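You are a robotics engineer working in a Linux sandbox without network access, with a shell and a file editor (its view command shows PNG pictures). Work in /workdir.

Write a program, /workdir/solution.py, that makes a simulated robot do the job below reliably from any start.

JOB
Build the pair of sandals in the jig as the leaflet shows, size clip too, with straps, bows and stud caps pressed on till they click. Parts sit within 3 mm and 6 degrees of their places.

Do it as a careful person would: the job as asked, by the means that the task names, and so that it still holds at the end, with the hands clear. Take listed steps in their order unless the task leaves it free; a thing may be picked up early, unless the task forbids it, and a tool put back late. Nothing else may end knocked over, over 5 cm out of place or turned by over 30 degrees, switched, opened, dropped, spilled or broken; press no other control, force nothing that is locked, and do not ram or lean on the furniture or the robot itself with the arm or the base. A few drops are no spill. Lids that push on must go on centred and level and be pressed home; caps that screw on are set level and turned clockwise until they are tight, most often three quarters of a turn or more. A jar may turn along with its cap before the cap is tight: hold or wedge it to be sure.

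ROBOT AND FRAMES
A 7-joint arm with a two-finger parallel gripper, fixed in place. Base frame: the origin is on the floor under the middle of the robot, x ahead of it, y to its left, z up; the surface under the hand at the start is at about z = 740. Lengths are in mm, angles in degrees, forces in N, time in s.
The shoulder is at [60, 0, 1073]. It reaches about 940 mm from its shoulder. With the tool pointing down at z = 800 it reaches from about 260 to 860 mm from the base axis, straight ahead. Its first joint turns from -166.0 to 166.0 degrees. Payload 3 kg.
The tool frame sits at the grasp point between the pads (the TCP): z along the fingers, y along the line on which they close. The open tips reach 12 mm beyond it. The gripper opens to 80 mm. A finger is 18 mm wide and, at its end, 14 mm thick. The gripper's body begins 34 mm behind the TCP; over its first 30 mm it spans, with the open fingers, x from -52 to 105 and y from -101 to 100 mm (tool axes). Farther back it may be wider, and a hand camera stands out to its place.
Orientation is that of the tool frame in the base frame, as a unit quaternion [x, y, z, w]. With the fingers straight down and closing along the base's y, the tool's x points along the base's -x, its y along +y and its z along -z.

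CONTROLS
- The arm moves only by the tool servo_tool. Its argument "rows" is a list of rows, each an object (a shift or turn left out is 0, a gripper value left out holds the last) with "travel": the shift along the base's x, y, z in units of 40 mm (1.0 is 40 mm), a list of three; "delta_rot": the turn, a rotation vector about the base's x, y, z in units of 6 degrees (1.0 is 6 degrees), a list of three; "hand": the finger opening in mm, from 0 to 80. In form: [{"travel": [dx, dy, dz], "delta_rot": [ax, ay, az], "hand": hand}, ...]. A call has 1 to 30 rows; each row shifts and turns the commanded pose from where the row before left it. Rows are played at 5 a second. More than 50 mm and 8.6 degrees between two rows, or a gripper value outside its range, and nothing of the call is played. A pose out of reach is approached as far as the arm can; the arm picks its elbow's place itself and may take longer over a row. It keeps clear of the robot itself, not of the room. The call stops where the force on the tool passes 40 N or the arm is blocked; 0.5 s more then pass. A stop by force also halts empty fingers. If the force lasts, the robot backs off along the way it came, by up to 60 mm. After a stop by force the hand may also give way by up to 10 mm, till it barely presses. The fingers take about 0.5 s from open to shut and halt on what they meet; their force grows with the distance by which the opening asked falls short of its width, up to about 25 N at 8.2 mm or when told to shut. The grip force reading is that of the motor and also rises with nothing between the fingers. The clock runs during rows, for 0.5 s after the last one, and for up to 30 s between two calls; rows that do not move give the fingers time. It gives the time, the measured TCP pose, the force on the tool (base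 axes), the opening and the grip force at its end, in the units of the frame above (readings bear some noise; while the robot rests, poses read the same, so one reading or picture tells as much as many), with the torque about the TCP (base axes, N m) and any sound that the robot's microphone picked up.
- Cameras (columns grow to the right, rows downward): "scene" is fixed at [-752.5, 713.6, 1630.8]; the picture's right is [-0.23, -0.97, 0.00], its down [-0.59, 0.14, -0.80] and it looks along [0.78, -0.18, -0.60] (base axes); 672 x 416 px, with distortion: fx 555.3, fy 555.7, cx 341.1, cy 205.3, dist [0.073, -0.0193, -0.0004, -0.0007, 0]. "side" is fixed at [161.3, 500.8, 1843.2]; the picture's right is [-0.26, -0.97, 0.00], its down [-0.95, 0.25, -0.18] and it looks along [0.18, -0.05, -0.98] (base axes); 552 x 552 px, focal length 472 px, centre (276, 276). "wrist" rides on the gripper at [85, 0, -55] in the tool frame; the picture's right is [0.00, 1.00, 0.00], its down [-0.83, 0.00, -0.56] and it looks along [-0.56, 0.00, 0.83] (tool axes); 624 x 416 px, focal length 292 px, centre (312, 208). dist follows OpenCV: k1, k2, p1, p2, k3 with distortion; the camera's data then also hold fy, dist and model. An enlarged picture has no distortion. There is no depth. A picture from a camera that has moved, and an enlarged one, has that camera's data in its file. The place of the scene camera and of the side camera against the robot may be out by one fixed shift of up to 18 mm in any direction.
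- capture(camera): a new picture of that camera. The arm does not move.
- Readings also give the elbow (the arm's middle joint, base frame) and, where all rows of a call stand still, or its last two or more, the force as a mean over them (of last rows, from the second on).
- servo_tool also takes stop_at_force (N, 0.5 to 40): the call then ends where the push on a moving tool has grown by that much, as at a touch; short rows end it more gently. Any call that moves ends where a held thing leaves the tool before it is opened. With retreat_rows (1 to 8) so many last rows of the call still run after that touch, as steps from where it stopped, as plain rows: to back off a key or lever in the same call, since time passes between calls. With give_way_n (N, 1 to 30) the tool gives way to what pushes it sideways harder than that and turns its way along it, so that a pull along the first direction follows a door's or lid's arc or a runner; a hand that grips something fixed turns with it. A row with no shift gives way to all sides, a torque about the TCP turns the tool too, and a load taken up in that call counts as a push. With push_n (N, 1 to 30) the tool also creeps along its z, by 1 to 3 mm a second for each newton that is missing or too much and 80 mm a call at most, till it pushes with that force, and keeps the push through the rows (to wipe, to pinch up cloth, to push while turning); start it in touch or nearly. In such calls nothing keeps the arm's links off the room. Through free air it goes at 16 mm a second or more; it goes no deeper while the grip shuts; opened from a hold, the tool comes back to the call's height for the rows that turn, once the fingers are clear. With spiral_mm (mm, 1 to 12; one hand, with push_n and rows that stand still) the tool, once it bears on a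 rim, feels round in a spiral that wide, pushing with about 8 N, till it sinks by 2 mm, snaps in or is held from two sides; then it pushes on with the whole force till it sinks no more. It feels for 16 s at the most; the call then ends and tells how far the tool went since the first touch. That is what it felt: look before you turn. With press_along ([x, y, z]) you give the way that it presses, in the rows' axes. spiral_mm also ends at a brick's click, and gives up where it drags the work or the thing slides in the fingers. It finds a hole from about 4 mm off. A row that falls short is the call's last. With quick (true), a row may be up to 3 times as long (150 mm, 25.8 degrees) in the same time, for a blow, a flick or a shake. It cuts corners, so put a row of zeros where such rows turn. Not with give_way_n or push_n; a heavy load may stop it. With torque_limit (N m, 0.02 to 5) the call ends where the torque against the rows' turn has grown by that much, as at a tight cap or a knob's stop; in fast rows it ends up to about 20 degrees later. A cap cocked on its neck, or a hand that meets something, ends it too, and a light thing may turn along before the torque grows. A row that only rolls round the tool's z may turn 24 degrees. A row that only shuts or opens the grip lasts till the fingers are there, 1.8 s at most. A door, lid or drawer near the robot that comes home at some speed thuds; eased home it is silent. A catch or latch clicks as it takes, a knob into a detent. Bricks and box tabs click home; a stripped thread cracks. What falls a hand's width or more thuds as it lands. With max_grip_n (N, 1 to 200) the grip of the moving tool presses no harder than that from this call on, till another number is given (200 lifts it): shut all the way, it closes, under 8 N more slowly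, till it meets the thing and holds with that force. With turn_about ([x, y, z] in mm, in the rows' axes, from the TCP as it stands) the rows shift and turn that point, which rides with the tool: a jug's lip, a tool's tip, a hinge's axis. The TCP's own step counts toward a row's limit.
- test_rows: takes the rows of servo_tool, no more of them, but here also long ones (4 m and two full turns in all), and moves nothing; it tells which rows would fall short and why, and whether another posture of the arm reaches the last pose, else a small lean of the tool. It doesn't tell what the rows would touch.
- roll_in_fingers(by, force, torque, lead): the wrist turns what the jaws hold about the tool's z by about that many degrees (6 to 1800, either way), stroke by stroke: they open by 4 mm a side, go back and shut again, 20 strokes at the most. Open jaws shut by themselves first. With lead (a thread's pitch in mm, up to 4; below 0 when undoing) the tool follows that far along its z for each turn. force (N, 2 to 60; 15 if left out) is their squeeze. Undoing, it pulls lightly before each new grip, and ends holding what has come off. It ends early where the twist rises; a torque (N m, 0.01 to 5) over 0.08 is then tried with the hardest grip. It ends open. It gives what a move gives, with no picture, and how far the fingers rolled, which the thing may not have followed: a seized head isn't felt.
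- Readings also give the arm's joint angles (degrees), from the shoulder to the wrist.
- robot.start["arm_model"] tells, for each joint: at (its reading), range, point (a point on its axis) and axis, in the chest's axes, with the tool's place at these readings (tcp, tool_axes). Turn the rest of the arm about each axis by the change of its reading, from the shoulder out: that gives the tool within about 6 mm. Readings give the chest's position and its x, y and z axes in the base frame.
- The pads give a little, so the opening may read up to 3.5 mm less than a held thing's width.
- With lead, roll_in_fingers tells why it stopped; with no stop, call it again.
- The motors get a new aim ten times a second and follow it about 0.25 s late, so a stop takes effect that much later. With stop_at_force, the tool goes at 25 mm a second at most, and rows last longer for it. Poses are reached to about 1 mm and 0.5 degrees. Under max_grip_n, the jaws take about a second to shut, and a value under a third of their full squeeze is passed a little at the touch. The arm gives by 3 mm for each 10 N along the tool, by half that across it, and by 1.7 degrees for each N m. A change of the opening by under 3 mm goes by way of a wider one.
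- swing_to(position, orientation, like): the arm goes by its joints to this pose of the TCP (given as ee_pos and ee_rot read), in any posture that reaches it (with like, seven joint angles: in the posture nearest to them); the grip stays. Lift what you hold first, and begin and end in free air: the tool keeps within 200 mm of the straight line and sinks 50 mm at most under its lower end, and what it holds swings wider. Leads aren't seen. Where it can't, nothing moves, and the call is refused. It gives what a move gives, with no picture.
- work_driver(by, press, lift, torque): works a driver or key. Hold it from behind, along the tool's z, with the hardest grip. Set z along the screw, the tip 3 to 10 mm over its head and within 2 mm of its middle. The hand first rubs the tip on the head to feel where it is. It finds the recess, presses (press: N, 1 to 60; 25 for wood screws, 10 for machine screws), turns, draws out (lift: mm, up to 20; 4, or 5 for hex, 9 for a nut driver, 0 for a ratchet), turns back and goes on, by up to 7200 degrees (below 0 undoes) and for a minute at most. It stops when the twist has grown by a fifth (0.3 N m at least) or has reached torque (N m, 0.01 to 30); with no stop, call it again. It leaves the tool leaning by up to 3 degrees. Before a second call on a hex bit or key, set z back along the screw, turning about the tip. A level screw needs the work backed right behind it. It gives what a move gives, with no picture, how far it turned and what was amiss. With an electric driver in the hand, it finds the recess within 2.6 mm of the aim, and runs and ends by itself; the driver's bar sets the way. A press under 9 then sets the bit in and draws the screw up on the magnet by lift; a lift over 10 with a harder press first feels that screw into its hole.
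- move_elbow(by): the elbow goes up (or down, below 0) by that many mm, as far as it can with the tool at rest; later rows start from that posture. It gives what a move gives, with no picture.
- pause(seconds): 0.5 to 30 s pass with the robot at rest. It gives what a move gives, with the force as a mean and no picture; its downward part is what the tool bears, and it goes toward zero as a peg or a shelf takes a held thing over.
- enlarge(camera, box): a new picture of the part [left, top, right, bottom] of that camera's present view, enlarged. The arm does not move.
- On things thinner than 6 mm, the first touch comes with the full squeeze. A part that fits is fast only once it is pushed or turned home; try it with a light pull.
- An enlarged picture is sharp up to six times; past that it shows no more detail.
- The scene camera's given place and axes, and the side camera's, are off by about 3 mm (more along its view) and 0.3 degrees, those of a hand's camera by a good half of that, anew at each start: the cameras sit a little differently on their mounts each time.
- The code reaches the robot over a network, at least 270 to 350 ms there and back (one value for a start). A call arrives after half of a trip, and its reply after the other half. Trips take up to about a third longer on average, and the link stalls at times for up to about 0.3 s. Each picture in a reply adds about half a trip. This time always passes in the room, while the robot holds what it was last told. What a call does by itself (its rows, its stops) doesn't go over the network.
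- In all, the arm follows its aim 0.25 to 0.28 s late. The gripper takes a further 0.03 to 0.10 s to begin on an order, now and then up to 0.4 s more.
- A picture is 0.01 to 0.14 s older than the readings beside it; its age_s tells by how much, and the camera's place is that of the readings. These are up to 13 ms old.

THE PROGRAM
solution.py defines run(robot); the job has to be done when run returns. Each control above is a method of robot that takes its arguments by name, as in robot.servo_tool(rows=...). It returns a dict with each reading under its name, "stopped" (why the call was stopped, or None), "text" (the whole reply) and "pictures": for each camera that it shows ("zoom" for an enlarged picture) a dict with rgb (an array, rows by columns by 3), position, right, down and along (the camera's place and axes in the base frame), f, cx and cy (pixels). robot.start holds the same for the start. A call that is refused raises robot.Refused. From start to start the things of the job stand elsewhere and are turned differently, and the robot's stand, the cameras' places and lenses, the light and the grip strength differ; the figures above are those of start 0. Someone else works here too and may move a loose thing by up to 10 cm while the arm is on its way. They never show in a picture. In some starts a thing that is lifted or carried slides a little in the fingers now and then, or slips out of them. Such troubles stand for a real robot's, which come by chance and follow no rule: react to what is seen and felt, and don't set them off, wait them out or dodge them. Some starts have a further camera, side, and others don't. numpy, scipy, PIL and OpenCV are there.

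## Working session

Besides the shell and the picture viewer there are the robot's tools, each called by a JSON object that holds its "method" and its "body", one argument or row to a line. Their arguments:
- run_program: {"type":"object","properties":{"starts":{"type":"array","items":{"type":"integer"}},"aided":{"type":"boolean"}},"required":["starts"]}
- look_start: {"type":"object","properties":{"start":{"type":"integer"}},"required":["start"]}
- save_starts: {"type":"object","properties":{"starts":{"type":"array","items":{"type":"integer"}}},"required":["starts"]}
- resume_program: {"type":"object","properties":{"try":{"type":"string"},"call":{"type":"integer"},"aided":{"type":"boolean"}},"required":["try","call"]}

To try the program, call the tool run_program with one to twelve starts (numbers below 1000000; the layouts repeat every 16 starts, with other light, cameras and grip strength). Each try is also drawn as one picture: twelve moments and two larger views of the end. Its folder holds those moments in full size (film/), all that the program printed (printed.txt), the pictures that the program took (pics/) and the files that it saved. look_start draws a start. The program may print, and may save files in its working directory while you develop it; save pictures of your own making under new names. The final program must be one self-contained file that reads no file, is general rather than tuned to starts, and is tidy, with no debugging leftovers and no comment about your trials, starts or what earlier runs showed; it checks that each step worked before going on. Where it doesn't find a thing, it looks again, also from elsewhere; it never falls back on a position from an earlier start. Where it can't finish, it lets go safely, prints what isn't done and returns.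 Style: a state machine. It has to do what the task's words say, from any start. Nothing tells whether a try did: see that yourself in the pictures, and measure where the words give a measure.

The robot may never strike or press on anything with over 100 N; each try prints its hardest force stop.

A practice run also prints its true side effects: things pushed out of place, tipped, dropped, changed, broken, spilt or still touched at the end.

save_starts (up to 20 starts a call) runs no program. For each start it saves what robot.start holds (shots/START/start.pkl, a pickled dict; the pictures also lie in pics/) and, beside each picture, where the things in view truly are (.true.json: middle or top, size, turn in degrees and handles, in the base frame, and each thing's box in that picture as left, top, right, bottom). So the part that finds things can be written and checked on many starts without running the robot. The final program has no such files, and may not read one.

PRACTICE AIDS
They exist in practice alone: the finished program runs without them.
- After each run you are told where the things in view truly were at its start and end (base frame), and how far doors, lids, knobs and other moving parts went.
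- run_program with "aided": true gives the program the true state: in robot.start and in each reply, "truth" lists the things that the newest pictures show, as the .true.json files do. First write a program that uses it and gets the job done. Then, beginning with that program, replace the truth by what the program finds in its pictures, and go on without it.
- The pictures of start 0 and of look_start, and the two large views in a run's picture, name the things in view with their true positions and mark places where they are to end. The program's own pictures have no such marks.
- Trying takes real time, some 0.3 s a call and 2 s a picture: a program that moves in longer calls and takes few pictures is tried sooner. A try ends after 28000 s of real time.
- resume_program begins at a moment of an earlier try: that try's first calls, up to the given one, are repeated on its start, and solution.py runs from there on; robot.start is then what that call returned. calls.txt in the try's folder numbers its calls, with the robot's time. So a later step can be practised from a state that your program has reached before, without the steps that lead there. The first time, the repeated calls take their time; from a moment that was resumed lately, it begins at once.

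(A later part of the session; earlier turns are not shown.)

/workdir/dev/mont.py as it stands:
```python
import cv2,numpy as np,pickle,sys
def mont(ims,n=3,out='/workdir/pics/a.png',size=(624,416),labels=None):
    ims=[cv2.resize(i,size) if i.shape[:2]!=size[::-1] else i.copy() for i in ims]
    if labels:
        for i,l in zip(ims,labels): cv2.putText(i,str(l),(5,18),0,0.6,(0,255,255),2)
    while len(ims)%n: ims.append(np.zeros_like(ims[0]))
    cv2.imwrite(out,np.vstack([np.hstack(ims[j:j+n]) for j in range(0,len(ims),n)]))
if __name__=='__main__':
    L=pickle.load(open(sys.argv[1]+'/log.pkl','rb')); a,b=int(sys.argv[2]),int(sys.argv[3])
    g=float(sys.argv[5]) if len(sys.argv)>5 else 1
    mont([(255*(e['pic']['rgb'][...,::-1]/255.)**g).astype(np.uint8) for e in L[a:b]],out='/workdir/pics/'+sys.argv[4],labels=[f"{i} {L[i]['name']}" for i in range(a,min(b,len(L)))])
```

```bash
cd /workdir && cat src/c_plan.py
```

```text
# ---------------------------------------------------------------- the bench

@dataclass(eq=False)
class Part:
    shape: Shape
    frame: np.ndarray
    sure: bool = False
    failures: int = 0

    @property
    def middle(self):
        return self.shape.middle(self.frame)

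    @property
    def solids(self):
        return self.shape.placed(self.frame)


def solids_of(parts):
    return [solid for part in parts for solid in part.solids]


def widen(image, cells):
    return cv2.dilate(image, cv2.getStructuringElement(cv2.MORPH_ELLIPSE, (2 * cells + 1,) * 2))


class Bench:
    """A plan of the table round the jig: where it is bare, and how high its fixtures stand."""

    CELL = 2.
    CORNER = np.array([-700., -400.])
    CELLS = (475, 700)
    RACK_TOP, PEG_TOP, UNKNOWN_TOP = 20., 45., 110.
    PEG = (-84., -34., 0.)
    LEAFLET_HALF, LEAFLET_DEPTH, LEAFLET_TOP, LEAFLET_SLOPE = 211., 260., 275., 2.2

    def __init__(self, jig):
        self.jig, self.table = jig, jig[2, 3]
        self.to_jig = inv(jig)
        row, column = np.indices(self.CELLS, np.float32)
        self.x, self.y = column * self.CELL + self.CORNER[0], row * self.CELL + self.CORNER[1]
        self.fixed = np.where(self.y > 170, self.LEAFLET_TOP, self.UNKNOWN_TOP).astype(np.float32)
        self.bare, self.usable = np.zeros((2,) + self.CELLS, np.uint8)
        self.leaflet, self.pegs = None, []

    def cells(self, points):
        return (apply(self.to_jig, points)[..., :2] - self.CORNER) / self.CELL

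    def may_hold(self, points):
        return sample(self.usable, self.cells(points), False) > 0

    def stamp(self, heights, solids):
        for solid in solids:
            corners = self.cells(solid)
            low = np.maximum(corners.min(0).astype(int) - 1, 0)
            patch = heights[low[1]:max(int(corners[:, 1].max()) + 2, 0), low[0]:max(int(corners[:, 0].max()) + 2, 0)]
            if patch.size:
                top = np.zeros_like(patch)
                cv2.fillConvexPoly(top, cv2.convexHull(np.round((corners - low) * 16).astype(np.int32)),
                                   float(apply(self.to_jig, solid)[:, 2].max()), shift=4)
                np.maximum(patch, top, out=patch)
        return heights

    def footprint(self, solids, cells=0):
        return widen(self.stamp(np.zeros(self.CELLS, np.float32), solids), cells) > 0

    def shown(self, views, colour, z=0., where=...):
        """How many pictures show the colour at each cell, at a height, and how many show the cell at all."""
        x, y = self.x[where], self.y[where]
        places = apply(self.jig, np.stack([x, y, np.full_like(x, z)], -1))
        shown, seen = np.zeros((2,) + x.shape, np.float32)
        for view in views:
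            pixels = view.project(places)
            clear = sample(view.layer('open'), pixels, False)
            shown += clear * (sample(view.layer(colour), pixels, False) > .5)
            seen += clear
        return shown, seen

    def chart_table(self, views):
        """Finds the table's extent and the leaflet on it."""
        shown, seen = self.shown(views, 'table')
        self.bare = cv2.morphologyEx((shown > 0).astype(np.uint8), cv2.MORPH_OPEN, np.ones((3, 3), np.uint8))
        broad = cv2.morphologyEx((shown > .6 * seen).astype(np.uint8), cv2.MORPH_OPEN, np.ones((11, 11), np.uint8))
        top = np.zeros_like(self.bare)
        if broad.any():
            cv2.fillConvexPoly(top, cv2.convexHull(cv2.findNonZero(broad)), 1)
        paper = (self.shown(views, 'white', 4)[0] - shown) / np.maximum(seen, 1) * widen(top, 4)
        self.leaflet = self.leaflet_heights(paper)
        self.usable = widen(top, 2) & (True if self.leaflet is None else self.leaflet == 0)

    def leaflet_heights(self, paper):
        """The leaning leaflet, from the long edge along which paper meets the table; None if it isn't seen."""
        def local(x, y, angle):
            c, s = np.cos(np.radians(angle)), np.sin(np.radians(angle))
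            return c * x + s * y, c * y - s * x

        x, y = np.meshgrid(np.arange(-130, 131) * self.CELL, np.arange(-60, 61) * self.CELL)
        best = (.45, None, None)
        for angle in np.arange(-24, 24.1, 1.5):
            along, behind = local(x, y, angle)
            sheet = (abs(along) < self.LEAFLET_HALF) & (behind > 0)
            pattern = (abs(along) < self.LEAFLET_HALF + 30) * (abs(behind) < 14) * np.where(sheet, 1., -1.)
            score = cv2.filter2D(paper, -1, pattern / abs(pattern).sum(), borderType=cv2.BORDER_CONSTANT)
            score *= (self.y > JIG_HALF) & (self.y < 330)
            if score.max() > best[0]:
                best = (score.max(), score.argmax(), angle)
        _, cell, angle = best
        if cell is None:
            return None
        along, behind = local(self.x - self.x.flat[cell], self.y - self.y.flat[cell], angle)
        inside = (abs(along) < self.LEAFLET_HALF + 2) & (behind < self.LEAFLET_DEPTH)
        return (inside * np.clip((behind + 4) * self.LEAFLET_SLOPE, 0, self.LEAFLET_TOP)).astype(np.float32)

    def chart_fixtures(self, views, parts):
        """Gives a height to all that is neither bare table nor a part."""
        for part in parts:
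            lift = part.frame[2, 3] - self.table
            if part.shape is INSTEP_STRAP and part.frame[2, 2] > .95 and lift < 12:
                self.pegs.append(apply(INSTEP_STRAP.twin_nearest(part.frame, self.jig), self.PEG))
        soles = [part for part in parts if part.shape.side]
        racked = [part for part in soles if part.frame[2, 3] > self.table + 16 and not self.on_jig(part)]
        shown, seen = self.shown(views, 'cork', 12)
        wood = cv2.morphologyEx((shown > .7 * seen).astype(np.uint8), cv2.MORPH_CLOSE, np.ones((13, 13), np.uint8))
        wood = cv2.morphologyEx(wood, cv2.MORPH_OPEN, np.ones((3, 3), np.uint8)) > 0
        wood &= ~self.footprint(solids_of(soles), 3)
        wood |= self.footprint(solids_of(racked), 3)
        wood &= ~self.footprint(JIG.placed(self.jig), 2)
        heights = self.stamp(wood * np.float32(self.RACK_TOP), JIG.placed(self.jig))
        self.stamp(heights, [prism(circle(8, *peg[:2]), self.table + self.PEG_TOP) for peg in self.pegs])
        if self.leaflet is not None:
            heights = np.maximum(heights, self.leaflet)
        unknown = (self.usable > 0) & (self.bare == 0) & (widen(heights, 4) == 0) & ~self.footprint(solids_of(parts), 4)
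        unknown &= cv2.erode(self.usable, np.ones((9, 9), np.uint8)) > 0
        unknown = cv2.morphologyEx(unknown.astype(np.uint8), cv2.MORPH_OPEN, np.ones((3, 3), np.uint8)) > 0
        for z in np.arange(5, (self.LEAFLET_TOP if self.leaflet is None else self.UNKNOWN_TOP) + 10, 10):
            heights[unknown] = z
            unknown[unknown] = self.shown(views, 'table', z, unknown)[0] == 0
        self.fixed = heights

    def on_jig(self, part):
        return (abs(apply(self.to_jig @ part.frame, part.shape.corners)[:, :2]).max(1) < JIG_HALF - 4).any()


BODY_SKIN = skin(HAND_SOLIDS, 13)
HAND_CORNERS = np.vstack(HAND_SOLIDS)
FINGER_SKIN = skin(finger_solids(0)[:2], 4.5)


class Terrain:
    """The heights of the fixtures and of some parts, and how the hand stands to them."""

    TIP_GAP, BODY_GAP = .6, 4.

    def __init__(self, bench, parts):
        self.bench = bench
        self.exact = bench.stamp(bench.fixed.copy(), solids_of(parts))
        self.tight, self.roomy, self.wide = (widen(self.exact, cells) for cells in (1, 4, 10))

    def depth(self, heights, frames, points):
        """How deep the deepest of the points lies under the surface, for each frame."""
        depths = [np.zeros(0)]
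        for first in range(0, len(frames), 200):
            local = apply(self.bench.to_jig @ frames[first:first + 200], points)
            cells = (local[..., :2] - Bench.CORNER) / Bench.CELL
            depths.append((sample(heights, cells, False) - local[..., 2]).max(1))
        return np.concatenate(depths)

    @staticmethod
    def fingers(*openings):
        return np.vstack(mirrored([FINGER_SKIN + (0, opening / 2, 0) for opening in openings], (1, -1, 1)))

    def lift_to_grip(self, tools, hold):
        """How far each tool pose must rise for the fingers to work freely, and for them to have room to spare."""
        fingers = self.fingers(hold.width + 7, hold.opening)
        body = self.depth(self.roomy, tools, BODY_SKIN) + self.BODY_GAP
        return (np.maximum(self.depth(self.tight, tools, fingers) + self.TIP_GAP, body),
                np.maximum(self.depth(self.roomy, tools, fingers) + self.TIP_GAP, body + 6))

    def lift_to_pass(self, tools, load=None):
        """How far each tool pose must rise to pass well over everything."""
        points = [BODY_SKIN, self.fingers(10, 45, 80)] + ([] if load is None else [load])
        return self.depth(np.maximum(self.wide, 38), tools, np.vstack(points)) + 18

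    def hides(self, point, eyes):
        """Whether something stands between a point and each eye."""
        rays = point + unit(eyes - point)[:, None] * np.arange(8, 160, 4.)[:, None]
        return (sample(self.exact, self.bench.cells(rays), False) > rays[..., 2] - self.bench.table).any(1)

    def free_spots(self, radius, shoulder):
        """Places on the bare table, in easy reach, with room round them."""
        bench = self.bench
        room = cv2.distanceTransform(bench.usable & (self.exact == 0), cv2.DIST_L2, 5) * Bench.CELL
        base = apply(bench.to_jig, shoulder)
        reach = np.hypot(bench.x - base[0], bench.y - base[1])
        merit = np.minimum(room, radius + 35) - .2 * np.maximum(abs(reach - 560) - 70, 0) - .02 * abs(bench.x)
        merit[(room < min(radius, 38) + 6) | (abs(bench.x) > 430)] = -np.inf
        spots = []
        while len(spots) < 6 and np.isfinite(merit.max()):
            x, y = bench.x.flat[merit.argmax()], bench.y.flat[merit.argmax()]
            spots.append(apply(bench.jig, (x, y, 0)))
            merit[np.hypot(bench.x - x, bench.y - y) < 90] = -np.inf
        return spots


# ---------------------------------------------------------------- reach and grips

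class Arm:
    """Which tool poses the arm takes with ease, elbow up and wrist not flipped."""

    UPPER, FORE, WRIST_OFFSET, HAND = 326.6, 392.8, 88., 207.

    def __init__(self, start):
        model = start['arm_model']
        self.shoulder = np.array(start['chest position']) + np.array(model['point'][0]) @ np.array(start['chest axes'])
        self.roll_range = np.array(model['range'][6])

    def bearing(self, point):
        offset = point - self.shoulder
        return np.degrees(np.arctan2(offset[..., 1], offset[..., 0]))

    def strain(self, tools):
        """A cost for each pose; infinite where it is out of reach."""
        axis = tools[..., :3, 2]
        flange = tools[..., :3, 3] - self.HAND * axis - self.shoulder
        forearm = unit(flange * (1, 1, 0))
        for _ in range(4):
            offset = unit(forearm - dot(forearm, axis)[..., None] * axis)
            wrist = flange - self.WRIST_OFFSET * offset
            span, outward = norm(wrist, axis=-1), unit(wrist * (1, 1, 0))
            bend = np.arccos(np.clip((self.FORE ** 2 + span ** 2 - self.UPPER ** 2) / (2 * self.FORE * span), -1, 1))
            slope = (np.arcsin(wrist[..., 2] / span) - bend - np.radians(12.1))[..., None]
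            forearm = outward * np.cos(slope) + UP * np.sin(slope)
        flex = np.degrees(np.arccos(np.clip(dot(forearm, axis), -1, 1)))
        twist = np.degrees(np.arccos(np.clip(dot(unit(np.cross(forearm, axis)), np.cross(UP, outward)), -1, 1)))
        back = -tools[..., :3, 0]
        roll = np.degrees(np.arctan2(dot(np.cross(offset, back), axis), dot(offset, back)))
        spare = np.ptp(self.roll_range) / 2 - abs(wrap(roll - self.roll_range.mean()))
        possible = ((span < 716) & (norm(wrist[..., :2], axis=-1) > 180) & (norm(tools[..., :2, 3], axis=-1) > 280)
                    & (flex > 10) & (flex < 165) & (twist < 100) & (spare > 12))
        cost = ((np.maximum(span - 680, 0) / 14) ** 2 + (twist / 60) ** 2 + (np.maximum(25 - flex, 0) / 8) ** 2
                + (np.maximum(40 - spare, 0) / 14) ** 2 + abs(roll) / 120)
        return np.where(possible, cost, np.inf)

    def sweep(self, start, end):
        """Poses from one to the other, round the shoulder, rolling the way that the wrist allows."""
        ends = []
        for frame in (start, end):
            bearing = self.bearing(frame[:3, 3])
            local = turn(z=-bearing) @ frame
            lean = tipping(-UP, local[:3, 2])
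            level = turn(*-lean) @ local
            spin = wrap(np.degrees(np.arctan2(-level[1, 0], -level[0, 0])), -180 - self.roll_range.mean())
            ends.append([bearing, norm((frame[:3, 3] - self.shoulder)[:2]), frame[2, 3], lean[0], lean[1], spin])
        change = np.subtract(ends[1], ends[0])
        change[0] = wrap(change[0])
        length = norm([np.radians(change[0]) * max(ends[0][1], ends[1][1]), change[1], change[2]])
        angle = abs(change[0] + change[5]) + norm(change[3:5])
        share = np.linspace(0, 1, int(max(length / 36, angle / 7)) + 2)
        bearing, radius, z, lean_x, lean_y, spin = (ends[0] + np.outer(share, change)).T
        return (shift(*self.shoulder[:2]) @ turn(z=bearing) @ shift(radius, 0, z) @ turn(lean_x, lean_y)
                @ turn(z=spin) @ DOWN)


def way_out(tools):
    """The direction nearest to straight up in which the fingers can leave what lies between them."""
    closing = tools[..., :3, 1]
    return unit(UP - closing * closing[..., 2:])


def lean_cost(tools):
    lean = np.degrees(np.arccos(np.clip(-tools[..., 2, 2], -1, 1)))
    return np.where((lean < 72) & (abs(tools[..., 2, 1]) < .7), (lean / 25) ** 2, np.inf)


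Grip = namedtuple('Grip', 'cost hold tool grasp')
Grip.__doc__ = 'A way to pick a part: the tool pose in the base frame, and in the frame of the part.'


class Planner:
    """Chooses how to grip a part so that it can be seated, at once or after laying it down."""

    DETOUR = 14.

    def __init__(self, arm, terrain, shape, seat, accept):
        self.arm, self.terrain, self.shape, self.seat, self.accept = arm, terrain, shape, seat, accept
        self.numbers, flip, pitch = grid(range(len(shape.holds)), (0, 180), np.arange(-180, 180, 5))
        points, spins = (np.array([getattr(hold, key) for hold in shape.holds]) for key in ('point', 'spin'))
        self.grasps = (pose(points[self.numbers]) @ turn(z=spins[self.numbers] + flip) @ DOWN @ turn(y=pitch)
                       @ shift(z=-4))
        costs, _, grasps = self.fit(seat, self.grasps, self.numbers)
        able = np.isfinite(costs)
        self.seating = costs[able], grasps[able], self.numbers[able]

    def fit(self, frame, grasps, numbers):
        """Backs each grasp off till the hand is free of its surroundings; gives costs, tool poses and grasps."""
        twins = (frame @ self.shape.twins)[:, None]
        tools = twins @ grasps
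        costs = self.arm.strain(tools) + lean_cost(tools)
        for number, hold in enumerate(self.shape.holds):
            chosen = np.isfinite(costs) & (numbers == number)
            some = tools[chosen]
            lift, comfort = (np.maximum(need, 0) for need in self.terrain.lift_to_grip(some, hold))
            way = way_out(some)
            tools[chosen] = pose(way * (lift / way[:, 2])[:, None]) @ some
            costs[chosen] += np.where(lift < 14, .02 * lift ** 2 + .5 * np.minimum(comfort - lift, 6), np.inf)
        best = costs.argmin(0), np.arange(len(grasps))
        return costs[best], tools[best], (inv(twins) @ tools)[best]

    def firmness(self, grasp, hold):
        """The cost of a grasp in itself: off the middle of the pads, or with the part in the hand's way."""
        x, _, z = apply(inv(grasp), hold.point)
        points = apply(inv(grasp), self.shape.skin)
        across, aside, ahead = abs(points[:, 0]), abs(points[:, 1]), points[:, 2]
        in_way = (across < 10) & (ahead < 12.5) & (aside > hold.width / 2 + 1.5) | (across < 55) & (ahead < -31)
        if z > 11.2 or abs(x) > 7.5 or in_way.any():
            return np.inf
        return hold.cost + .1 * (x ** 2 + (z - 4) ** 2)

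    def grips(self, frame, extra, grasps, numbers):
        costs, tools, grasps = self.fit(frame, grasps, numbers)
        grips = [Grip(cost + self.firmness(grasp, self.shape.holds[number]), self.shape.holds[number], tool, grasp)
                 for cost, tool, grasp, number in zip(costs + extra, tools, grasps, numbers) if np.isfinite(cost)]
        return sorted((grip for grip in grips if np.isfinite(grip.cost)), key=lambda grip: grip.cost)

    def direct_grips(self, frame):
        return self.grips(frame, *self.seating)

    def seated_tool(self, grasp, hold, slack=0.):
        """The easiest tool pose that has the part in its seat, or None."""
        tools = self.seat @ self.shape.twins @ grasp
        lift, comfort = self.terrain.lift_to_grip(tools, hold)
        costs = self.arm.strain(tools) + lean_cost(tools) + .5 * np.clip(comfort, 0, 6)
        costs[lift > slack] = np.inf
        return next((tools[k] for k in np.argsort(costs)[:4] if np.isfinite(costs[k]) and self.accept(tools[k])), None)

    def stops(self):
        """All the ways in which the part could lie on a free piece of table, and their tilts."""
        shape, bench = self.shape, self.terrain.bench
        frames = (turn(z=np.arange(0, 360, 20))[:, None] @ shape.rests).reshape(-1, 4, 4)
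        frames = pose(-np.c_[shape.middle(frames)[:, :2], shape.bottom(frames)]) @ frames
        spots = np.reshape(self.terrain.free_spots(shape.radius, self.arm.shoulder), (-1, 3))
        frames = (pose(spots)[:, None] @ frames).reshape(-1, 4, 4)
        frames = frames[(self.terrain.depth(self.terrain.roomy, frames, shape.skin) < 1)
                        & bench.may_hold(apply(frames, shape.probes[0][1])).all(1)]
        return frames, np.degrees(np.arccos(np.clip(frames[:, 2, 2], -1, 1)))

    def lay_down(self, grips, tilt_now=np.inf):
        """The cheapest grip and tool pose to lay the part where it can be picked for its seat, or more upright."""
        shape = self.shape
        stops, tilts = self.stops()
        if not len(stops) or not grips:
            return np.inf, None, None
        twins = shape.twins[::max(1, len(shape.twins) // 4)]
        errors = (0, -14, 14, -28, 28) if shape in (BOW, CAP, CLIP, HEEL_STRAP) else (0,)
        options = []
        for number, grip in enumerate(grips):
            for error in errors:
                tools = stops[:, None] @ twins @ grip.grasp @ turn(y=error)
                stop, _ = np.nonzero(tools[..., 2, 2] < -.3)
                tools = tools[tools[..., 2, 2] < -.3]
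                tools = shift(z=shape.bottom(stops[stop]) - shape.bottom(tools @ inv(grip.grasp))) @ tools
                costs = grip.cost + self.arm.strain(tools) + lean_cost(tools) + (error / 7) ** 2 + tilts[stop] / 3
                good = np.isfinite(costs) & (apply(tools, HAND_CORNERS)[..., 2].min(1) > self.terrain.bench.table + 2)
                options += zip(costs[good], stop[good], [number] * good.sum(), tools[good])
        best, onward = (np.inf, None, None), {}
        for cost, stop, number, tool in sorted(options, key=lambda option: option[0])[:3000]:
            if cost + 4 >= best[0] or len(onward) >= 40:
                break
            lift = self.terrain.lift_to_grip(tool[None], grips[number].hold)[0][0]
            if lift > 3:
                continue
            if stop not in onward:
                following = self.direct_grips(stops[stop])
                onward[stop] = following[0].cost if following else 60 if tilts[stop] < tilt_now - 30 else np.inf
            if cost + onward[stop] < best[0] - 1 and self.accept(tool) and self.accept(grips[number].tool):
                best = cost + onward[stop], grips[number], shift(z=max(lift - Terrain.TIP_GAP, 0)) @ tool
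        return best

    def choose(self, frame, to_seat):
        """The grip for a part that lies so, and whether it goes to its seat in that grip."""
        direct = self.direct_grips(frame)[:8] if to_seat else []
        direct = next((grip for grip in direct if self.accept(grip.tool)
                       and self.seated_tool(grip.grasp, grip.hold, .5) is not None), None)
        if direct and direct.cost < self.DETOUR + 8:
            return direct, True
        grips = self.grips(frame, 0, self.grasps, self.numbers)
        tilt = np.degrees(np.arccos(np.clip(frame[2, 2], -1, 1))) if to_seat else np.inf
        cost, grip, _ = self.lay_down(grips[::len(grips) // 50 + 1], tilt)
        return (direct, True) if direct and direct.cost < cost + self.DETOUR else (grip, False)
```

```bash
cd /workdir && cat src/d_hand.py src/z_debug.py; cat dev/u.py dev/ed.py
```

```text
# ---------------------------------------------------------------- the hand

class Trouble(Exception):
    """A move did not go as it should."""


class Slipped(Trouble):
    """The part is no longer between the fingers."""


class Hand:
    """Moves the tool and takes pictures; poses are kept in the frame of the hand camera's readings."""

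    STILL = {'travel': [0, 0, 0]}

    def __init__(self, robot):
        self.robot, self.eye, self.arm = robot, Eye(), Arm(robot.start)
        self.offset, self.twist, self.pictures = np.zeros(3), np.zeros(3), 0
        self.sounds, self.held_width = [], None
        self.note(robot.start)
        self.lens = self.register(robot.start['pictures']['wrist'])

    def note(self, reading):
        self.reading, self.opening = reading, reading['grip_width']
        self.measured = pose(reading['ee_pos'], Rotation.from_quat(reading['ee_rot']).as_matrix())
        self.frame = pose(self.offset) @ about(self.measured[:3, 3], turn(*self.twist)) @ self.measured
        if reading.get('heard'):
            self.sounds.append(str(reading['heard']))

    def register(self, picture):
        view = View(picture, self.eye, self.opening)
        self.pictures += 1
        gain = max(1 / self.pictures, .12)
        self.offset += gain * (view.tool[:3, 3] - self.measured[:3, 3] - self.offset)
        self.twist += gain * (turn_between(self.measured, view.tool) - self.twist)
        self.frame = view.tool
        return view

    def heard(self, *words):
        return any(word in sound for sound in self.sounds for word in words)

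    def look(self, point=None, radius=None):
        """A picture; of just the surroundings of a point, if one is given."""
        size = self.lens.size
        middle, half = size / 2, size / 2
        if point is not None:
            local = apply(inv(self.frame @ CAMERA @ self.eye.mount), point)
            depth = max(local[2], 20)
            half = half * np.clip(self.lens.focal * radius * norm(local) / depth ** 2 / half[1], 1 / 6, 1)
            middle = np.clip(local[:2] / depth * self.lens.focal + self.lens.middle, half, size - half)
        frame = np.round(np.r_[middle - half, middle + half]).astype(int).tolist()
        return self.register(self.robot.enlarge(camera='wrist', box=frame)['pictures']['zoom'])

    def play(self, rows, **options):
        self.note(self.robot.servo_tool(rows=rows, **options))
        if self.held_width and self.opening < .5 * self.held_width:
            self.held_width = None
            raise Slipped('it slipped from the fingers')
        return self.reading['stopped']

    def rows(self, frames):
        """Rows from the present pose through the frames, in whole millimetres as the arm takes them."""
        frames = np.array([self.frame, *frames])
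        steps = np.diff(np.round(frames[:, :3, 3] - frames[0, :3, 3]), axis=0)
        return [{'travel': (step / 40).tolist(), 'delta_rot': (angle / 6).tolist()}
                for step, angle in zip(steps, turn_between(frames[:-1], frames[1:]))]

    def follow(self, corners, step=38., guard=None):
        """Goes straight from pose to pose. With a guard, tells whether that much force ended the move."""
        frames = [self.frame]
        for corner in corners:
            start = frames[-1]
            travel, angle = corner[:3, 3] - start[:3, 3], turn_between(start, corner)
            count = int(np.ceil(max(norm(travel) / step, norm(angle) / 7.5, 1)))
            share = np.arange(1, count + 1)[:, None] / count
            frames += list(pose(share * travel) @ about(start[:3, 3], turn(*(share * angle).T)) @ start)
        frames = frames[1:] + frames[-1:]
        for first in range(0, len(frames), 30):
            if not self.near(frames[first], 46, 8.5):
                raise Trouble('the arm fell short')
            if self.play(self.rows(frames[first:first + 30]), **({'stop_at_force': guard} if guard else {})):
                if guard:
                    return True
                self.play([self.STILL] * 2)
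                raise Trouble('the arm was stopped')
        return False

    def near(self, goal, distance, angle):
        return (abs(goal[:3, 3] - self.frame[:3, 3]).max() < distance
                and abs(turn_between(self.frame, goal)).max() < angle)

    def settle(self, goal):
        """Comes as near to a pose close by as the arm's steps allow."""
        for attempt in range(3):
            if self.near(goal, .55 + .12 * attempt, .3 + .08 * attempt):
                break
            self.follow([goal], 10)
        if not self.near(goal, 2, 1.5):
            raise Trouble('the arm fell short')

    def travel(self, goal, terrain, load=None):
        """Goes up, over everything and down to the goal."""
        path = self.arm.sweep(self.frame, goal)
        floor = path[:, 2, 3] + terrain.lift_to_pass(path, load)
        line = np.linspace(max(path[0, 2, 3], floor[0]), max(path[-1, 2, 3], floor[-1]), len(path))
        heights = np.maximum(line, ndimage.maximum_filter1d(floor, 3))
        path[:, 2, 3] = np.minimum(np.maximum.accumulate(heights), np.maximum.accumulate(heights[::-1])[::-1])
        rise = [path[0]] * 2 if path[0, 2, 3] > self.frame[2, 3] + 1 else []
        sink = [path[-1], goal] if path[-1, 2, 3] > goal[2, 3] + 1 else []
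        self.follow([*rise, *path[1:], *sink])
        if not self.near(goal, 12, 6):
            raise Trouble('the arm fell short')

    def can_reach(self, goal):
        """Asks the robot whether it gets to the goal by way of a pose above it."""
        path = self.arm.sweep(shift(z=max(goal[2, 3] + 70 - self.frame[2, 3], 0)) @ self.frame, shift(z=70) @ goal)
        path = path[np.unique(np.linspace(0, len(path) - 1, 12).astype(int))]
        try:
            return 'would fall short' not in self.robot.test_rows(rows=self.rows([*path, goal]))
        except self.robot.Refused:
            return False

    def spread(self, opening):
        self.held_width = None
        if abs(opening - self.opening) > 2:
            self.play([{'hand': float(opening)}, self.STILL])

    def pinch(self, width):
        """Shuts the fingers and tells whether something of that width is between them."""
        self.play([{'hand': 0}, self.STILL, self.STILL])
        self.held_width = width if -4 < self.opening - width < 2.5 else None
        return bool(self.held_width)

    def rise(self, height, step=12., guard=None):
        return self.follow([pose(way_out(self.frame) * height) @ self.frame], step, guard)

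    def aiming(self, camera, bearing, pitch):
        """Tool poses that put the camera at a place; a pitch of 34 degrees has it look straight down."""
        tools = turn(z=bearing) @ DOWN @ turn(y=pitch)
        return pose(camera - apply(tools, CAMERA[:3, 3])) @ tools

    def within_reach(self, tool):
        """The pose, drawn toward easy reach as far as is needed."""
        offset = (tool[:3, 3] - self.arm.shoulder) * (1, 1, 0)
        tools = pose(np.outer(np.linspace(0, 1, 30), 500 * unit(offset) - offset)) @ tool
        return tools[np.argmax(self.arm.strain(tools) < 4)]

    def viewpoints(self, point, radius, count, terrain, variant=0):
        """Tool poses that show a point well, from directions as different as can be."""
        distance = 165 + .8 * radius + 15 * (variant % 3)
        around, slant, pitch, spin = grid(np.arange(0, 360, 30) + 11 * variant, (12, 24, 36, 46), (-12, 0, 15, 30),
                                          (-70, -35, 0, 35, 70))
        bearing = self.arm.bearing(point)
        sights = (turn(z=bearing + around) @ turn(y=slant))[:, :3, 2]
        tools = self.aiming(point + distance * sights, bearing + spin, pitch)
        x, y, z = apply(inv(tools @ CAMERA), point).T
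        margin = radius / distance
        costs = self.arm.strain(tools) + ((slant - 34) / 10) ** 2 + abs(spin) / 50 + pitch ** 2 / 900
        good = np.isfinite(costs) & (abs(x / z) < 1 - margin) & (y / z > margin - .68) & (y / z < .25 - .7 * margin)
        good[good] = terrain.lift_to_pass(tools[good]) < 0
        tools, sights = tools[good], sights[good]
        costs = costs[good] + 6 * terrain.hides(point, point + distance * sights)
        chosen = []
        for _ in range(min(count, len(tools))):
            last = chosen[-1] if chosen else self.frame
            best = np.argmin(costs + norm(turn_between(tools, last), axis=1) / 60)
            chosen.append(tools[best])
            costs = costs + 14 * np.exp(-(norm(sights - sights[best], axis=1) / .7) ** 2)
        return chosen



# ======== debug wrapper (development only)
import pickle as _pk, time as _tm, traceback as _tb, os as _os
np.set_printoptions(suppress=True,precision=2,linewidth=200)
def _ypr(T):
    import warnings
    with warnings.catch_warnings():
        warnings.simplefilter('ignore'); return Rotation.from_matrix(T[:3,:3]).as_euler('ZXY',degrees=True)
def _p(T): return f'{T[:3,3]} {_ypr(T)}'
_run=run
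def run(robot):
    cv2.setNumThreads(1)
    out=open('out.txt','w'); log=open('log.pkl','wb'); t0=_tm.time(); G=globals(); N=dict(call=0,view=0,truth=robot.start.get('truth'))
    def say(*a): print(*a,file=out); out.flush()
    def dump(kind,**k): _pk.dump(dict(kind=kind,call=N['call'],**k),log); log.flush()
    class Proxy:
        start=robot.start; Refused=robot.Refused
        def __getattr__(s,n):
            def f(**k):
                r=getattr(robot,n)(**k); N['call']+=1
                if r.get('truth') and n=='enlarge': N['truth']=r['truth']
                if n=='servo_tool':
                    known={'stopped','text','clock','ee_pos','ee_rot','wrist_force','mean force','ft_torque','grip_width','grasp_force','joint angles','elbow',"joints allow a turn about the tool's z of",'chest position','chest axes','truth','pictures'}
                    ex={a[:28]:str(b)[:48] for a,b in r.items() if a not in known}
                    if ex or norm(r['wrist_force'])>4: say('    c%d'%N['call'],ex,'F',r['wrist_force'],'w',r['grip_width'],r['ee_pos'])
                    dump('move',rows=k,read={a:b for a,b in r.items() if a not in('pictures','truth','text')})
                if n=='test_rows' and 'would fall short' in r: say('    test_rows',r['would fall short'][:200])
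                return r
            return f
    def parts(b): return [(p.shape.name,p.shape.side,p.frame,p.sure) for p in b.loose],[(p.shape.name,p.shape.side,p.frame,k[1]) for k,p in b.built.items()]
    def wrap_(cls,name,after=None,before=None):
        f=getattr(cls,name)
        def g(s,*a,**k):
            x=before(s,*a,**k) if before else None
            r=f(s,*a,**k)
            if after: after(s,r,x,*a,**k)
            return r
        setattr(cls,name,g)
    def tr(b,shape,T):
        if not N['truth']: return ''
        c=shape.middle(T)-b.hand.offset; t=min(N['truth'],key=lambda t:norm(t['centre']-c)+1000*(shape.name not in t['name'])); return f"truth d={t['centre']-c} yaw {t['yaw']} tilt {t['tilt']}"
    for st in State:
        if st is State.DONE: continue
        def before(s,st=st):
            if st is not State.CHOOSE: say(f"[c{N['call']} v{N['view']} {_tm.time()-t0:.0f}s] {st.name}",s.step and describe(s.step),'|',s.part and s.part.shape.name,'try',s.tries)
            dump('state',name=st.name,parts=parts(s),part=s.part and (s.part.shape.name,s.part.shape.side,s.part.frame),jig=s.bench and s.bench.jig,mount=s.hand.eye.mount,colour=s.hand.eye.table_colour,view=N['view'],in_hand=s.in_hand,hold=s.hold and tuple(s.hold),offset=s.hand.offset,twist=s.hand.twist,to_seat=s.to_seat)
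        def after(s,r,x,st=st):
            if st is State.CALIBRATE: say('  jig',_p(s.bench.jig),'mount',_p(s.hand.eye.mount),s.hand.eye.table_colour,'offset',s.hand.offset,s.hand.twist)
            if st is State.SURVEY:
                say('  '+' | '.join(f'{p.shape.name[:6]}{p.shape.side or ""} {apply(s.bench.to_jig,p.middle).round().astype(int)} t{norm(tipping(UP,p.frame[:3,2])):.0f}' for p in s.loose),'leaflet',s.bench.leaflet is not None)
                dump('bench',fixed=s.bench.fixed.astype(np.float16),usable=s.bench.usable,pegs=s.bench.pegs)
            if st is State.LOCATE: say('  ->',s.part.shape.name,s.part.shape.side,_p(s.part.frame),N.pop('m',''),tr(s,s.part.shape,s.part.frame))
        wrap_(Builder,st.name.lower(),after,before)
    def seen(s,v,x,pic):
        dump('view',n=N['view'],pic={k:(cv2.imencode('.png',a)[1] if k=='rgb' else a) for k,a in pic.items()},opening=s.opening,truth=N['truth']); N['view']+=1
    wrap_(Hand,'register',seen)
    wrap_(Search,'match',lambda s,r,x,sh,*a:N.__setitem__('m',(N.get('m','') if len(s.views)<6 else '')+(f' {sh.name[:6]}{sh.side or ""}:{r.score:.2f}' if len(s.views)<6 else '')))
    def chosen(s,r,x,*a):
        g=r[0]; say('  grip',g and (f'cost {g.cost:.1f} spin {g.hold.spin} pad {apply(inv(g.grasp),g.hold.point)} lean {norm(tipping(-UP,g.tool[:3,2])):.0f} strain {s.arm.strain(g.tool):.1f}'),'direct',r[1],'%.1fs'%(_tm.time()-x))
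    wrap_(Planner,'choose',chosen,lambda *a:_tm.time())
    _ref=G['refine']; R=[]
    def refine_(*a,**k):
        m=_ref(*a,**k); R.append(m); del R[:-30]; return m
    G['refine']=refine_
    def inh(s,r,x,*a):
        sh=s.part.shape; say(f"  v{N['view']-1} in hand {r} {R[0].score:.2f}/{max(m.score for m in R):.2f} moved",sh.middle(s.in_hand)-sh.middle(x),turn_between(x,s.in_hand),'w',s.hand.opening,tr(s,sh,s.hand.frame@s.in_hand)); dump('inhand',view=N['view']-1,before=x,after=s.in_hand)
    wrap_(Builder,'measure_in_hand',inh,lambda s,*a:(R.clear(),s.in_hand)[1])
    def pressed(s,r,x,home,*a):
        seat=s.seat(s.step); say(f'  press {r} short {s.hand.frame[2,3]-home:.1f}',s.hand.sounds,'aim err',x,'end',(inv(seat)@s.hand.frame@s.in_hand)[:3,3],'lean %.0f'%norm(tipping(-UP,s.hand.frame[:3,2])),np.round(s.hand.reading['joint angles']).astype(int))
    wrap_(Builder,'press',pressed,lambda s,*a:(inv(s.seat(s.step))@s.hand.frame@s.in_hand)[:2,3])
    def verified(s,r,x):
        o=[]
        for m in R:
            st=min((t for t in STEPS if t.shape is m.shape),key=lambda t:norm(s.seat(t)[:3,3]-m.frame[:3,3])); D=inv(s.seat(st))@m.frame
            o.append(f'{m.shape.name[:4]} {m.score:.2f} {D[:3,3].round(1)} {turn_between(np.eye(4),D).round(1)}')
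        say('  seen',' | '.join(o[:1]+o[1:][-1:]))
    wrap_(Builder,'verify',verified,lambda s:R.clear())
    def report_(*w): print(*w); say('!!',*w)
    G['report']=report_
    #EXTRA
    dump('start',start={k:v for k,v in robot.start.items() if k!='pictures'})
    try: _run(Proxy())
    except Exception: say(_tb.format_exc()); print(_tb.format_exc()[-600:])
    say('end %.0fs calls %d'%(_tm.time()-t0,N['call']))
import sys,pickle,time
sys.path.insert(0,'/workdir/dev')
from core import *
from mont import mont
np.set_printoptions(suppress=True,precision=2,linewidth=170)
def ypr(T): return Rotation.from_matrix(T[:3,:3]).as_euler('ZXY',degrees=True)
def draw(view,items,reach=1.5,g=.75,clear=None):
    im=(255*(view.rgb[...,::-1]/255)**g).astype(np.uint8)
    for shape,T in items:
        e=trace(shape,T,view,view.layer('open') if clear is None else clear,reach)
        uv=np.round(view.project(e.points)).astype(int).clip(0,view.size-1);gr=view.grain(shape.middle(T))
        ok=e.found&(abs(e.offsets*gr)<2*(.12+.3*gr))
        im[uv[ok,1],uv[ok,0]]=(0,255,0);im[uv[~ok,1],uv[~ok,0]]=(0,0,255)
        if gr<.5: im[uv[ok,1],uv[ok,0]-1]=(0,255,0);im[uv[~ok,1],uv[~ok,0]-1]=(0,0,255)
    return im
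import glob,warnings
warnings.simplefilter('ignore')
SH={(s.name,s.side):s for f in FAMILIES for s in f}
class Log:
    def __init__(s,d):
        s.d=glob.glob(f'/workdir/runs/{d}')[0];s.E=[];f=open(s.d+'/log.pkl','rb')
        while 1:
            try: s.E.append(pickle.load(f))
            except Exception: break
        s.states=[e for e in s.E if e['kind']=='state'];s.eye=Eye();s.eye.mount=s.states[-1]['mount'];s.eye.table_colour=s.states[-1]['colour']
        s.raw=[e for e in s.E if e['kind']=='view'];s.start=s.E[0]['start'];s.arm=Arm(s.start);s.jig=s.states[-1]['jig']
    def view(s,n):
        e=s.raw[n];return View({**e['pic'],'rgb':cv2.imdecode(e['pic']['rgb'],1)},s.eye,e['opening'])
    def state(s,call,name=None): return [e for e in s.states if e['call']<=call and name in(None,e['name'])][-1]
    def builder(s,call,name=None):
        e=s.state(call,name);b=Builder.__new__(Builder);b.bench=Bench(e['jig']);B=[x for x in s.E if x['kind']=='bench' and x['call']<=call]
        if B: b.bench.fixed=B[-1]['fixed'].astype(np.float32);b.bench.usable=B[-1]['usable']
        b.loose=[Part(SH[n,sd],T,su) for n,sd,T,su in e['parts'][0]];b.built={(SH[n,sd],k):Part(SH[n,sd],T) for n,sd,T,k in e['parts'][1]}
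        if e['part']:
            b.part=next((p for p in [*b.loose,*b.built.values()] if np.allclose(p.frame,e['part'][2])),Part(SH[e['part'][:2]],e['part'][2]))
        b.in_hand=e['in_hand'];b.hold=e['hold'] and Hold(*e['hold']);b.e=e;return b
def sub(f,a,b):
    import glob
    f=glob.glob('/workdir/src/'+f+'_*.py')[0]
    s=open(f).read();assert s.count(a)==1,(f,a,s.count(a));open(f,'w').write(s.replace(a,b))
def between(f,a,b,new):
    import glob
    f=glob.glob('/workdir/src/'+f+'_*.py')[0]
    s=open(f).read();assert s.count(a)==1,(f,a,s.count(a));i=s.index(a);j=s.index(b,i+len(a)) if b else len(s);open(f,'w').write(s[:i]+new+s[j:])
```

```bash
cd /workdir && cat src/e_machine.py
```

```text
# ---------------------------------------------------------------- the state machine

class State(Enum):
    FIND_JIG = auto()
    CALIBRATE = auto()
    SURVEY = auto()
    CHOOSE = auto()
    LOCATE = auto()
    PICK = auto()
    LAY_DOWN = auto()
    CARRY = auto()
    INSERT = auto()
    VERIFY = auto()
    RECOVER = auto()
    PARK = auto()
    DONE = auto()


def describe(step):
    return f"{'left' if step.side == LEFT else 'right'} {step.shape.name}"


def report(*words):
    print(*words)


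class Builder:
    """One method for each state; each does its work and gives the next state."""

    TABLE = 740.
    GOOD_FIT = .45
    TRIES_PER_STEP = 14
    NUDGES = [(0, 0), (0, 0), (1, 0), (-1, 0), (0, 1), (0, -1), (2, 0), (-2, 0)]

    def __init__(self, robot):
        self.robot, self.hand = robot, Hand(robot)
        self.bench = None
        self.loose, self.built = [], {}
        self.part = self.hold = self.in_hand = self.planner = None
        self.to_seat = False
        self.tries = self.surveys = self.troubles = 0

    def run(self):
        state = State.FIND_JIG
        while state is not State.DONE:
            try:
                state = getattr(self, state.name.lower())()
            except (Trouble, self.robot.Refused) as trouble:
                report(f'{state.name.lower()}: {trouble}')
                self.troubles += 1
                state = State.DONE if state is State.PARK else State.RECOVER if self.troubles < 40 else State.PARK
        left = [describe(step) for step in STEPS if (step.shape, step.side) not in self.built]
        report('Not done: ' + ', '.join(left) if left else 'Both sandals are built.')

    # ------------------------------------------------------------ what is known

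    @property
    def step(self):
        return next((step for step in STEPS if (step.shape, step.side) not in self.built), None)

    def seat(self, step):
        """Where a step's part belongs, by the last sight of the part that takes it."""
        if step.host is JIG:
            return self.bench.jig @ step.seat
        if (step.host, step.side) in self.built:
            return self.built[step.host, step.side].frame @ step.seat
        return self.seat(next(s for s in STEPS if s.shape is step.host and s.side == step.side)) @ step.seat

    def terrain(self, without=None):
        return Terrain(self.bench, [part for part in [*self.loose, *self.built.values()] if part is not without])

    def lookalikes(self, part):
        """The solids of other things that a part's outline could be mixed up with."""
        return solids_of(other for other in self.built.values()
                         if other is not part and other.shape.colour == part.shape.colour)

    def views_of(self, point, radius, count, part=None):
        hand, terrain, views = self.hand, self.terrain(), []
        for tool in hand.viewpoints(point, radius, count, self.terrain(part), self.tries - 1):
            hand.travel(tool, terrain)
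            hand.spread(80)
            views.append(hand.look(point, radius))
        return views

    # ------------------------------------------------------------ getting to know the bench

    def find_jig(self):
        hand = self.hand
        first = hand.arm.bearing(hand.frame[:3, 3])
        hand.spread(80)
        hand.rise(max(self.TABLE + 380 - hand.frame[2, 3], 1), 38)
        views = []
        for bearing in first + np.array([0, 35, -35, 70, -70, 105, -105]):
            camera = hand.arm.shoulder * (1, 1, 0) + apply(turn(z=bearing), (450, 0, self.TABLE + 500))
            hand.follow(hand.arm.sweep(hand.frame, hand.aiming(camera, bearing, 18))[1:])
            views.append(hand.look())
            pixels = np.vstack([view.rgb[view.layer('open') > 0][::7] for view in views])
            bright = cv2.threshold(pixels[:, 0].copy(), 0, 1, cv2.THRESH_OTSU)[0]
            hand.eye.table_colour = np.median(pixels[pixels[:, 0] > bright], axis=0)
            match = find_jig(views[-1], self.TABLE)
            if match and match.score > .6 and sample(views[-1].layer('open'), views[-1].project(match.frame[:3, 3])):
                self.bench = Bench(match.frame)
                return State.CALIBRATE
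        self.tries += 1
        return State.FIND_JIG if self.tries < 2 else State.PARK

    def calibrate(self):
        hand, jig, terrain, views = self.hand, self.bench.jig, self.terrain(), []
        middle = apply(jig, (0, 0, JIG_TOP))
        bearing = hand.arm.bearing(middle)
        for spin, pitch, distance in ((0, 30, 400), (-70, 5, 300), (-60, 34, 250), (0, 0, 290), (0, 30, 240),
                                      (75, 34, 250), (80, 5, 300), (150, 30, 330)):
            sight = apply(turn(z=bearing + spin) @ DOWN @ turn(y=pitch + 10 - 34), UP)
            hand.travel(hand.within_reach(hand.aiming(middle - distance * sight, bearing + spin, pitch)), terrain)
            views.append(hand.look(middle, 150 if views else 400))
        strips = apply(jig, np.column_stack(grid(range(-90, 91, 4), [*range(-200, -120, 4), *range(120, 160, 4)], 0)))
        pixels = views[0].project(strips)
        pixels = pixels[sample(views[0].layer('open'), pixels, False) > 0]
        hand.eye.table_colour = np.median(sample(views[0].rgb, pixels), axis=0)
        jig = calibrate(hand.eye, jig, views)
        if refine(JIG, jig, views, LEVEL, 1).score < .6:
            hand.eye.mount, self.bench = np.eye(4), None
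            raise Trouble('the jig does not fit its pictures')
        self.bench = Bench(jig)
        return State.SURVEY

    def survey(self):
        """Looks over the whole bench, from other places each time, and lists the loose parts."""
        hand, bench, terrain, views = self.hand, self.bench, self.terrain(), []
        dx, dy, height = [(0, 0, 330), (40, -35, 350), (-45, 25, 310)][self.surveys % 3]
        stations = [(x, -190, 20) for x in (-330, -110, 110, 330)] + [(x, 10, 10) for x in (330, 110, -110, -330)]
        for x, y, pitch in stations:
            tool = hand.aiming(np.array([x + dx, y + dy, height]), 90, pitch)
            hand.travel(hand.within_reach(bench.jig @ tool), terrain)
            hand.spread(80)
            views.append(hand.look())
        self.surveys += 1
        bench.chart_table(views)
        before, self.loose = self.loose, []
        for family in FAMILIES:
            wanted = sum(step.shape in family and (step.shape, step.side) not in self.built for step in STEPS)
            if not wanted:
                continue
            search = Search(views, bench.table, self.lookalikes(Part(family[0], None)))
            for match in search.find(family, bench.jig[:3, 3], 620, 3, bench.may_hold)[:wanted]:
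                part = Part(match.shape, match.frame)
                same = [old for old in before if old.shape in family and norm(old.middle - part.middle) < 5]
                self.loose.append(same[0] if same and same[0].sure else part)
        bench.chart_fixtures(views, [*self.loose, *self.built.values()])
        return State.CHOOSE

    # ------------------------------------------------------------ picking

    def choose(self):
        """Takes the next step's part, after anything that lies on the jig."""
        step = self.step
        self.tries += 1
        if step is None or self.tries > self.TRIES_PER_STEP:
            return State.PARK
        kin = [part for part in self.loose
               if part.shape is step.shape or part.shape in family_of(step.shape) and not part.sure]
        if not kin:
            return State.SURVEY
        self.part = min(kin, key=lambda part: (part.failures + 1.5 * (part.shape is not step.shape),
                                               norm(part.middle - self.seat(step)[:3, 3])))
        in_way = [part for part in self.loose if part is not self.part and part.failures < 2
                  and (self.bench.on_jig(part) or self.part.failures > 1 and self.crowds(part, self.part))]
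        self.to_seat = not in_way
        self.part = in_way[0] if in_way else self.part
        return State.LOCATE

    @staticmethod
    def crowds(part, other):
        return not part.shape.side and norm(part.middle - other.middle) < part.shape.radius + other.shape.radius + 25

    def locate(self):
        """Looks at the chosen part closely, to learn what it is and just how it lies."""
        part = self.part
        views = self.views_of(part.middle, part.shape.radius + 14, 3, part)
        search = Search(views, self.bench.table, self.lookalikes(part))
        match = max((search.match(shape, part.middle, 12 if shape.radius < 25 else 4) for shape in family_of(part.shape)),
                    key=lambda match: match.score)
        if match.score < self.GOOD_FIT:
            report(f'The {part.shape.name} is not where it was seen.')
            part.sure = False
            return State.SURVEY
        moved = norm(match.shape.middle(match.frame) - part.middle) > 10
        part.shape, part.frame, part.sure = match.shape, match.frame, True
        return State.CHOOSE if moved or self.to_seat and part.shape is not self.step.shape else State.PICK

    def pick(self):
        hand, part, shape = self.hand, self.part, self.part.shape
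        step = next(s for s in STEPS if s.shape is shape and ((s.shape, s.side) not in self.built or s.side == RIGHT))
        self.planner = Planner(hand.arm, self.terrain(part), shape, self.seat(step), hand.can_reach)
        grip, self.to_seat = self.planner.choose(part.frame, self.to_seat)
        part.failures += 1
        if grip is None:
            report(f'There is no way to grip the {shape.name} as it lies.')
            return State.CHOOSE
        self.hold, way = grip.hold, way_out(grip.tool)
        tips = apply(grip.tool, Terrain.fingers(grip.hold.opening))[:, 2].min()
        above = pose(way * (apply(part.frame, shape.corners)[:, 2].max() + 8 - tips) / way[2])
        hand.spread(grip.hold.opening)
        hand.travel(above @ grip.tool, self.terrain())
        hand.settle(above @ grip.tool)
        view = hand.look(part.middle, shape.radius + 10)
        if refine(shape, part.frame, [view], [.3] * 6, 1, [view.clear_of(self.lookalikes(part))]).score < .25:
            report(f'The {shape.name} has moved.')
            return State.CHOOSE
        hand.follow([pose(way * 3) @ grip.tool], 4, guard=6)
        hand.follow([grip.tool], 1, guard=5)
        if not hand.near(grip.tool, 2, 1.5):
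            raise Trouble('the fingers met something')
        if not hand.pinch(grip.hold.width):
            hand.spread(grip.hold.opening)
            raise Trouble('the fingers did not get the part')
        self.in_hand = self.centred(inv(hand.frame) @ grip.tool @ inv(grip.grasp))
        self.loose.remove(part)
        if hand.rise(16, 3, guard=14):
            hand.spread(grip.hold.opening)
            raise Trouble('the part does not come free')
        return State.CARRY if self.to_seat else State.LAY_DOWN

    def centred(self, in_hand):
        """A part's pose in the tool frame once the pads have squared and centred it."""
        axis = (in_hand @ turn(z=self.hold.spin))[:3, 1]
        point = apply(in_hand, self.hold.point)
        return shift(y=-point[1]) @ about(point, turn(*tipping(axis, np.array([0, np.sign(axis[1]), 0])))) @ in_hand

    def measure_in_hand(self):
        """Looks how the part sits between the fingers; it may have slid or swung since the last look."""
        hand, shape = self.hand, self.part.shape
        view = hand.look(shape.middle(hand.frame @ self.in_hand), shape.radius + 8)
        clear = [view.clear_of(self.lookalikes(self.part), fingers=shape.radius > 25)]

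        def fit(in_hand, spread, reach):
            return refine(shape, view.tool @ in_hand, [view], spread, reach, clear, view.tool[:3, :3])

        best = fit(self.in_hand, (.25, .4, .25, .4, .7, .7), 1.5)
        point = apply(self.in_hand, self.hold.point)
        starts = [self.in_hand] + [about(point, turn(y=angle)) @ self.in_hand for angle in (-30, -12, 12, 30)]
        starts += [shift(x, 0, z) @ self.in_hand for x, z in ((0, 5), (0, -5), (5, 0), (-5, 0))]
        slid = max((fit(start, (4, .5, 4, 1, 10, 1.5), 4) for start in starts), key=lambda match: match.score)
        if slid.score > best.score + .04:
            best = slid
        if best.score > .3:
            self.in_hand = inv(view.tool) @ best.frame
        return best.score > .3

    def carry_to(self, tool):
        self.hand.travel(tool, self.terrain(), apply(self.in_hand, self.part.shape.skin))

    def lay_down(self):
        """Lays the held part on a free piece of table, to be gripped anew."""
        hand, part = self.hand, self.part
        self.measure_in_hand()
        tool = self.planner.lay_down([Grip(0, self.hold, hand.frame, inv(self.in_hand))])[2]
        if tool is None:
            tool = part.frame @ inv(self.in_hand)
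        frame = tool @ self.in_hand
        self.carry_to(shift(z=14) @ tool)
        self.measure_in_hand()
        tool = frame @ inv(self.in_hand)
        hand.follow([shift(z=10) @ tool], 5, guard=6)
        hand.follow([shift(z=-1) @ tool], 1, guard=3)
        part.frame = hand.frame @ self.in_hand
        self.loose.append(part)
        self.let_go()
        part.failures = 0
        return State.CHOOSE

    def let_go(self):
        self.hand.spread(self.hold.opening)
        self.hand.rise(30)

    # ------------------------------------------------------------ seating

    def carry(self):
        """Brings the part over its seat, if the grip still allows it to be seated."""
        self.measure_in_hand()
        tool = self.planner.seated_tool(inv(self.in_hand), self.hold, 1.5)
        if tool is None:
            return State.LAY_DOWN
        self.carry_to(shift(z=self.step.depth + 12) @ tool)
        return State.INSERT

    def insert(self):
        """Lines the part up by sight and presses it in; where it rides up, lifts it and tries a little aside."""
        hand, step = self.hand, self.step
        for attempt, nudge in enumerate(self.NUDGES):
            if not self.measure_in_hand():
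                break
            seat = step.shape.twin_nearest(self.seat(step), hand.frame @ self.in_hand)
            across = hand.frame[:3, 1]
            tool = pose(nudge[0] * np.cross(across, UP) + nudge[1] * across) @ seat @ inv(self.in_hand)
            if self.terrain().lift_to_grip(tool[None], self.hold)[0][0] > 2 or np.isinf(hand.arm.strain(tool)):
                break
            hand.settle(shift(z=step.depth + 4) @ tool)
            if self.press(tool[2, 3], 7 if attempt == 0 else 9):
                self.part.frame = hand.frame @ self.in_hand
                self.built[step.shape, step.side] = self.part
                self.let_go()
                return State.VERIFY
            hand.follow([shift(z=tool[2, 3] + step.depth + 8 - hand.frame[2, 3]) @ hand.frame], 3, guard=14)
        return State.LAY_DOWN

    def press(self, home, force):
        """Pushes straight down; tells whether the part went home, with its click if it has one."""
        hand, step = self.hand, self.step
        hand.sounds.clear()
        for guard in (force, force + 4):
            hand.follow([shift(z=home - 1 - guard / 2 - hand.frame[2, 3]) @ hand.frame], 1, guard)
            short = hand.frame[2, 3] - home
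            if hand.heard('snap', 'click') or not step.clicks and short < 1.5:
                return True
            if short > step.depth - 1:
                break
        return False

    def verify(self):
        """Looks at the sandal: is the new part in its place, and just where do its parts stand now?"""
        part = self.part
        side = next(side for (_, side), other in self.built.items() if other is part)
        views = self.views_of(apply(self.bench.jig @ POCKET[side], (0, -3, 28)), 84, 2)
        steps = [step for step in STEPS if step.side == side and (step.shape, side) in self.built]
        top_sole = [step for step in steps if step.shape.side][-1]
        for step in steps:
            shape, other = step.shape, self.built[step.shape, side]
            if shape.side and step is not top_sole:
                continue
            in_front = solids_of(p for p in self.built.values() if p is not other and not p.shape.side
                                 and (shape.radius > 25 or p.shape.colour == shape.colour))
            clear = [view.clear_of(in_front) for view in views]
            seat = self.seat(step)
            spread = (1, 1, .5, .3, .3, 1) if shape.side else (1, 1, 1, 3, 2, 3)
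            match = refine(shape, seat if other is part else other.frame, views, spread, 2.5, clear)
            distance, angle = shape.apart(match.frame, seat)
            if match.score > .4 and distance < 2.5 and angle < 5:
                other.frame = match.frame
            elif other is part:
                report(f'The {describe(step)} is not in its place.')
                del self.built[shape, side]
                self.loose.append(part)
                return State.CHOOSE
        self.tries = 0
        return State.CHOOSE

    # ------------------------------------------------------------ ending

    def recover(self):
        """After trouble: frees the hand and looks at everything afresh."""
        hand = self.hand
        hand.rise(40, 6, guard=20)
        if hand.held_width:
            return State.LAY_DOWN
        return State.FIND_JIG if self.bench is None else State.SURVEY if self.surveys else State.CALIBRATE

    def park(self):
        hand = self.hand
        if hand.held_width:
            hand.follow([shift(z=self.bench.table - hand.frame[2, 3]) @ hand.frame], 2, guard=3)
            self.let_go()
        if self.bench:
            clear = self.bench.jig @ hand.aiming(np.array([0, -230, 330]), 90, 0)
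            hand.travel(hand.within_reach(clear), self.terrain())
        return State.DONE


def run(robot):
    Builder(robot).run()
```

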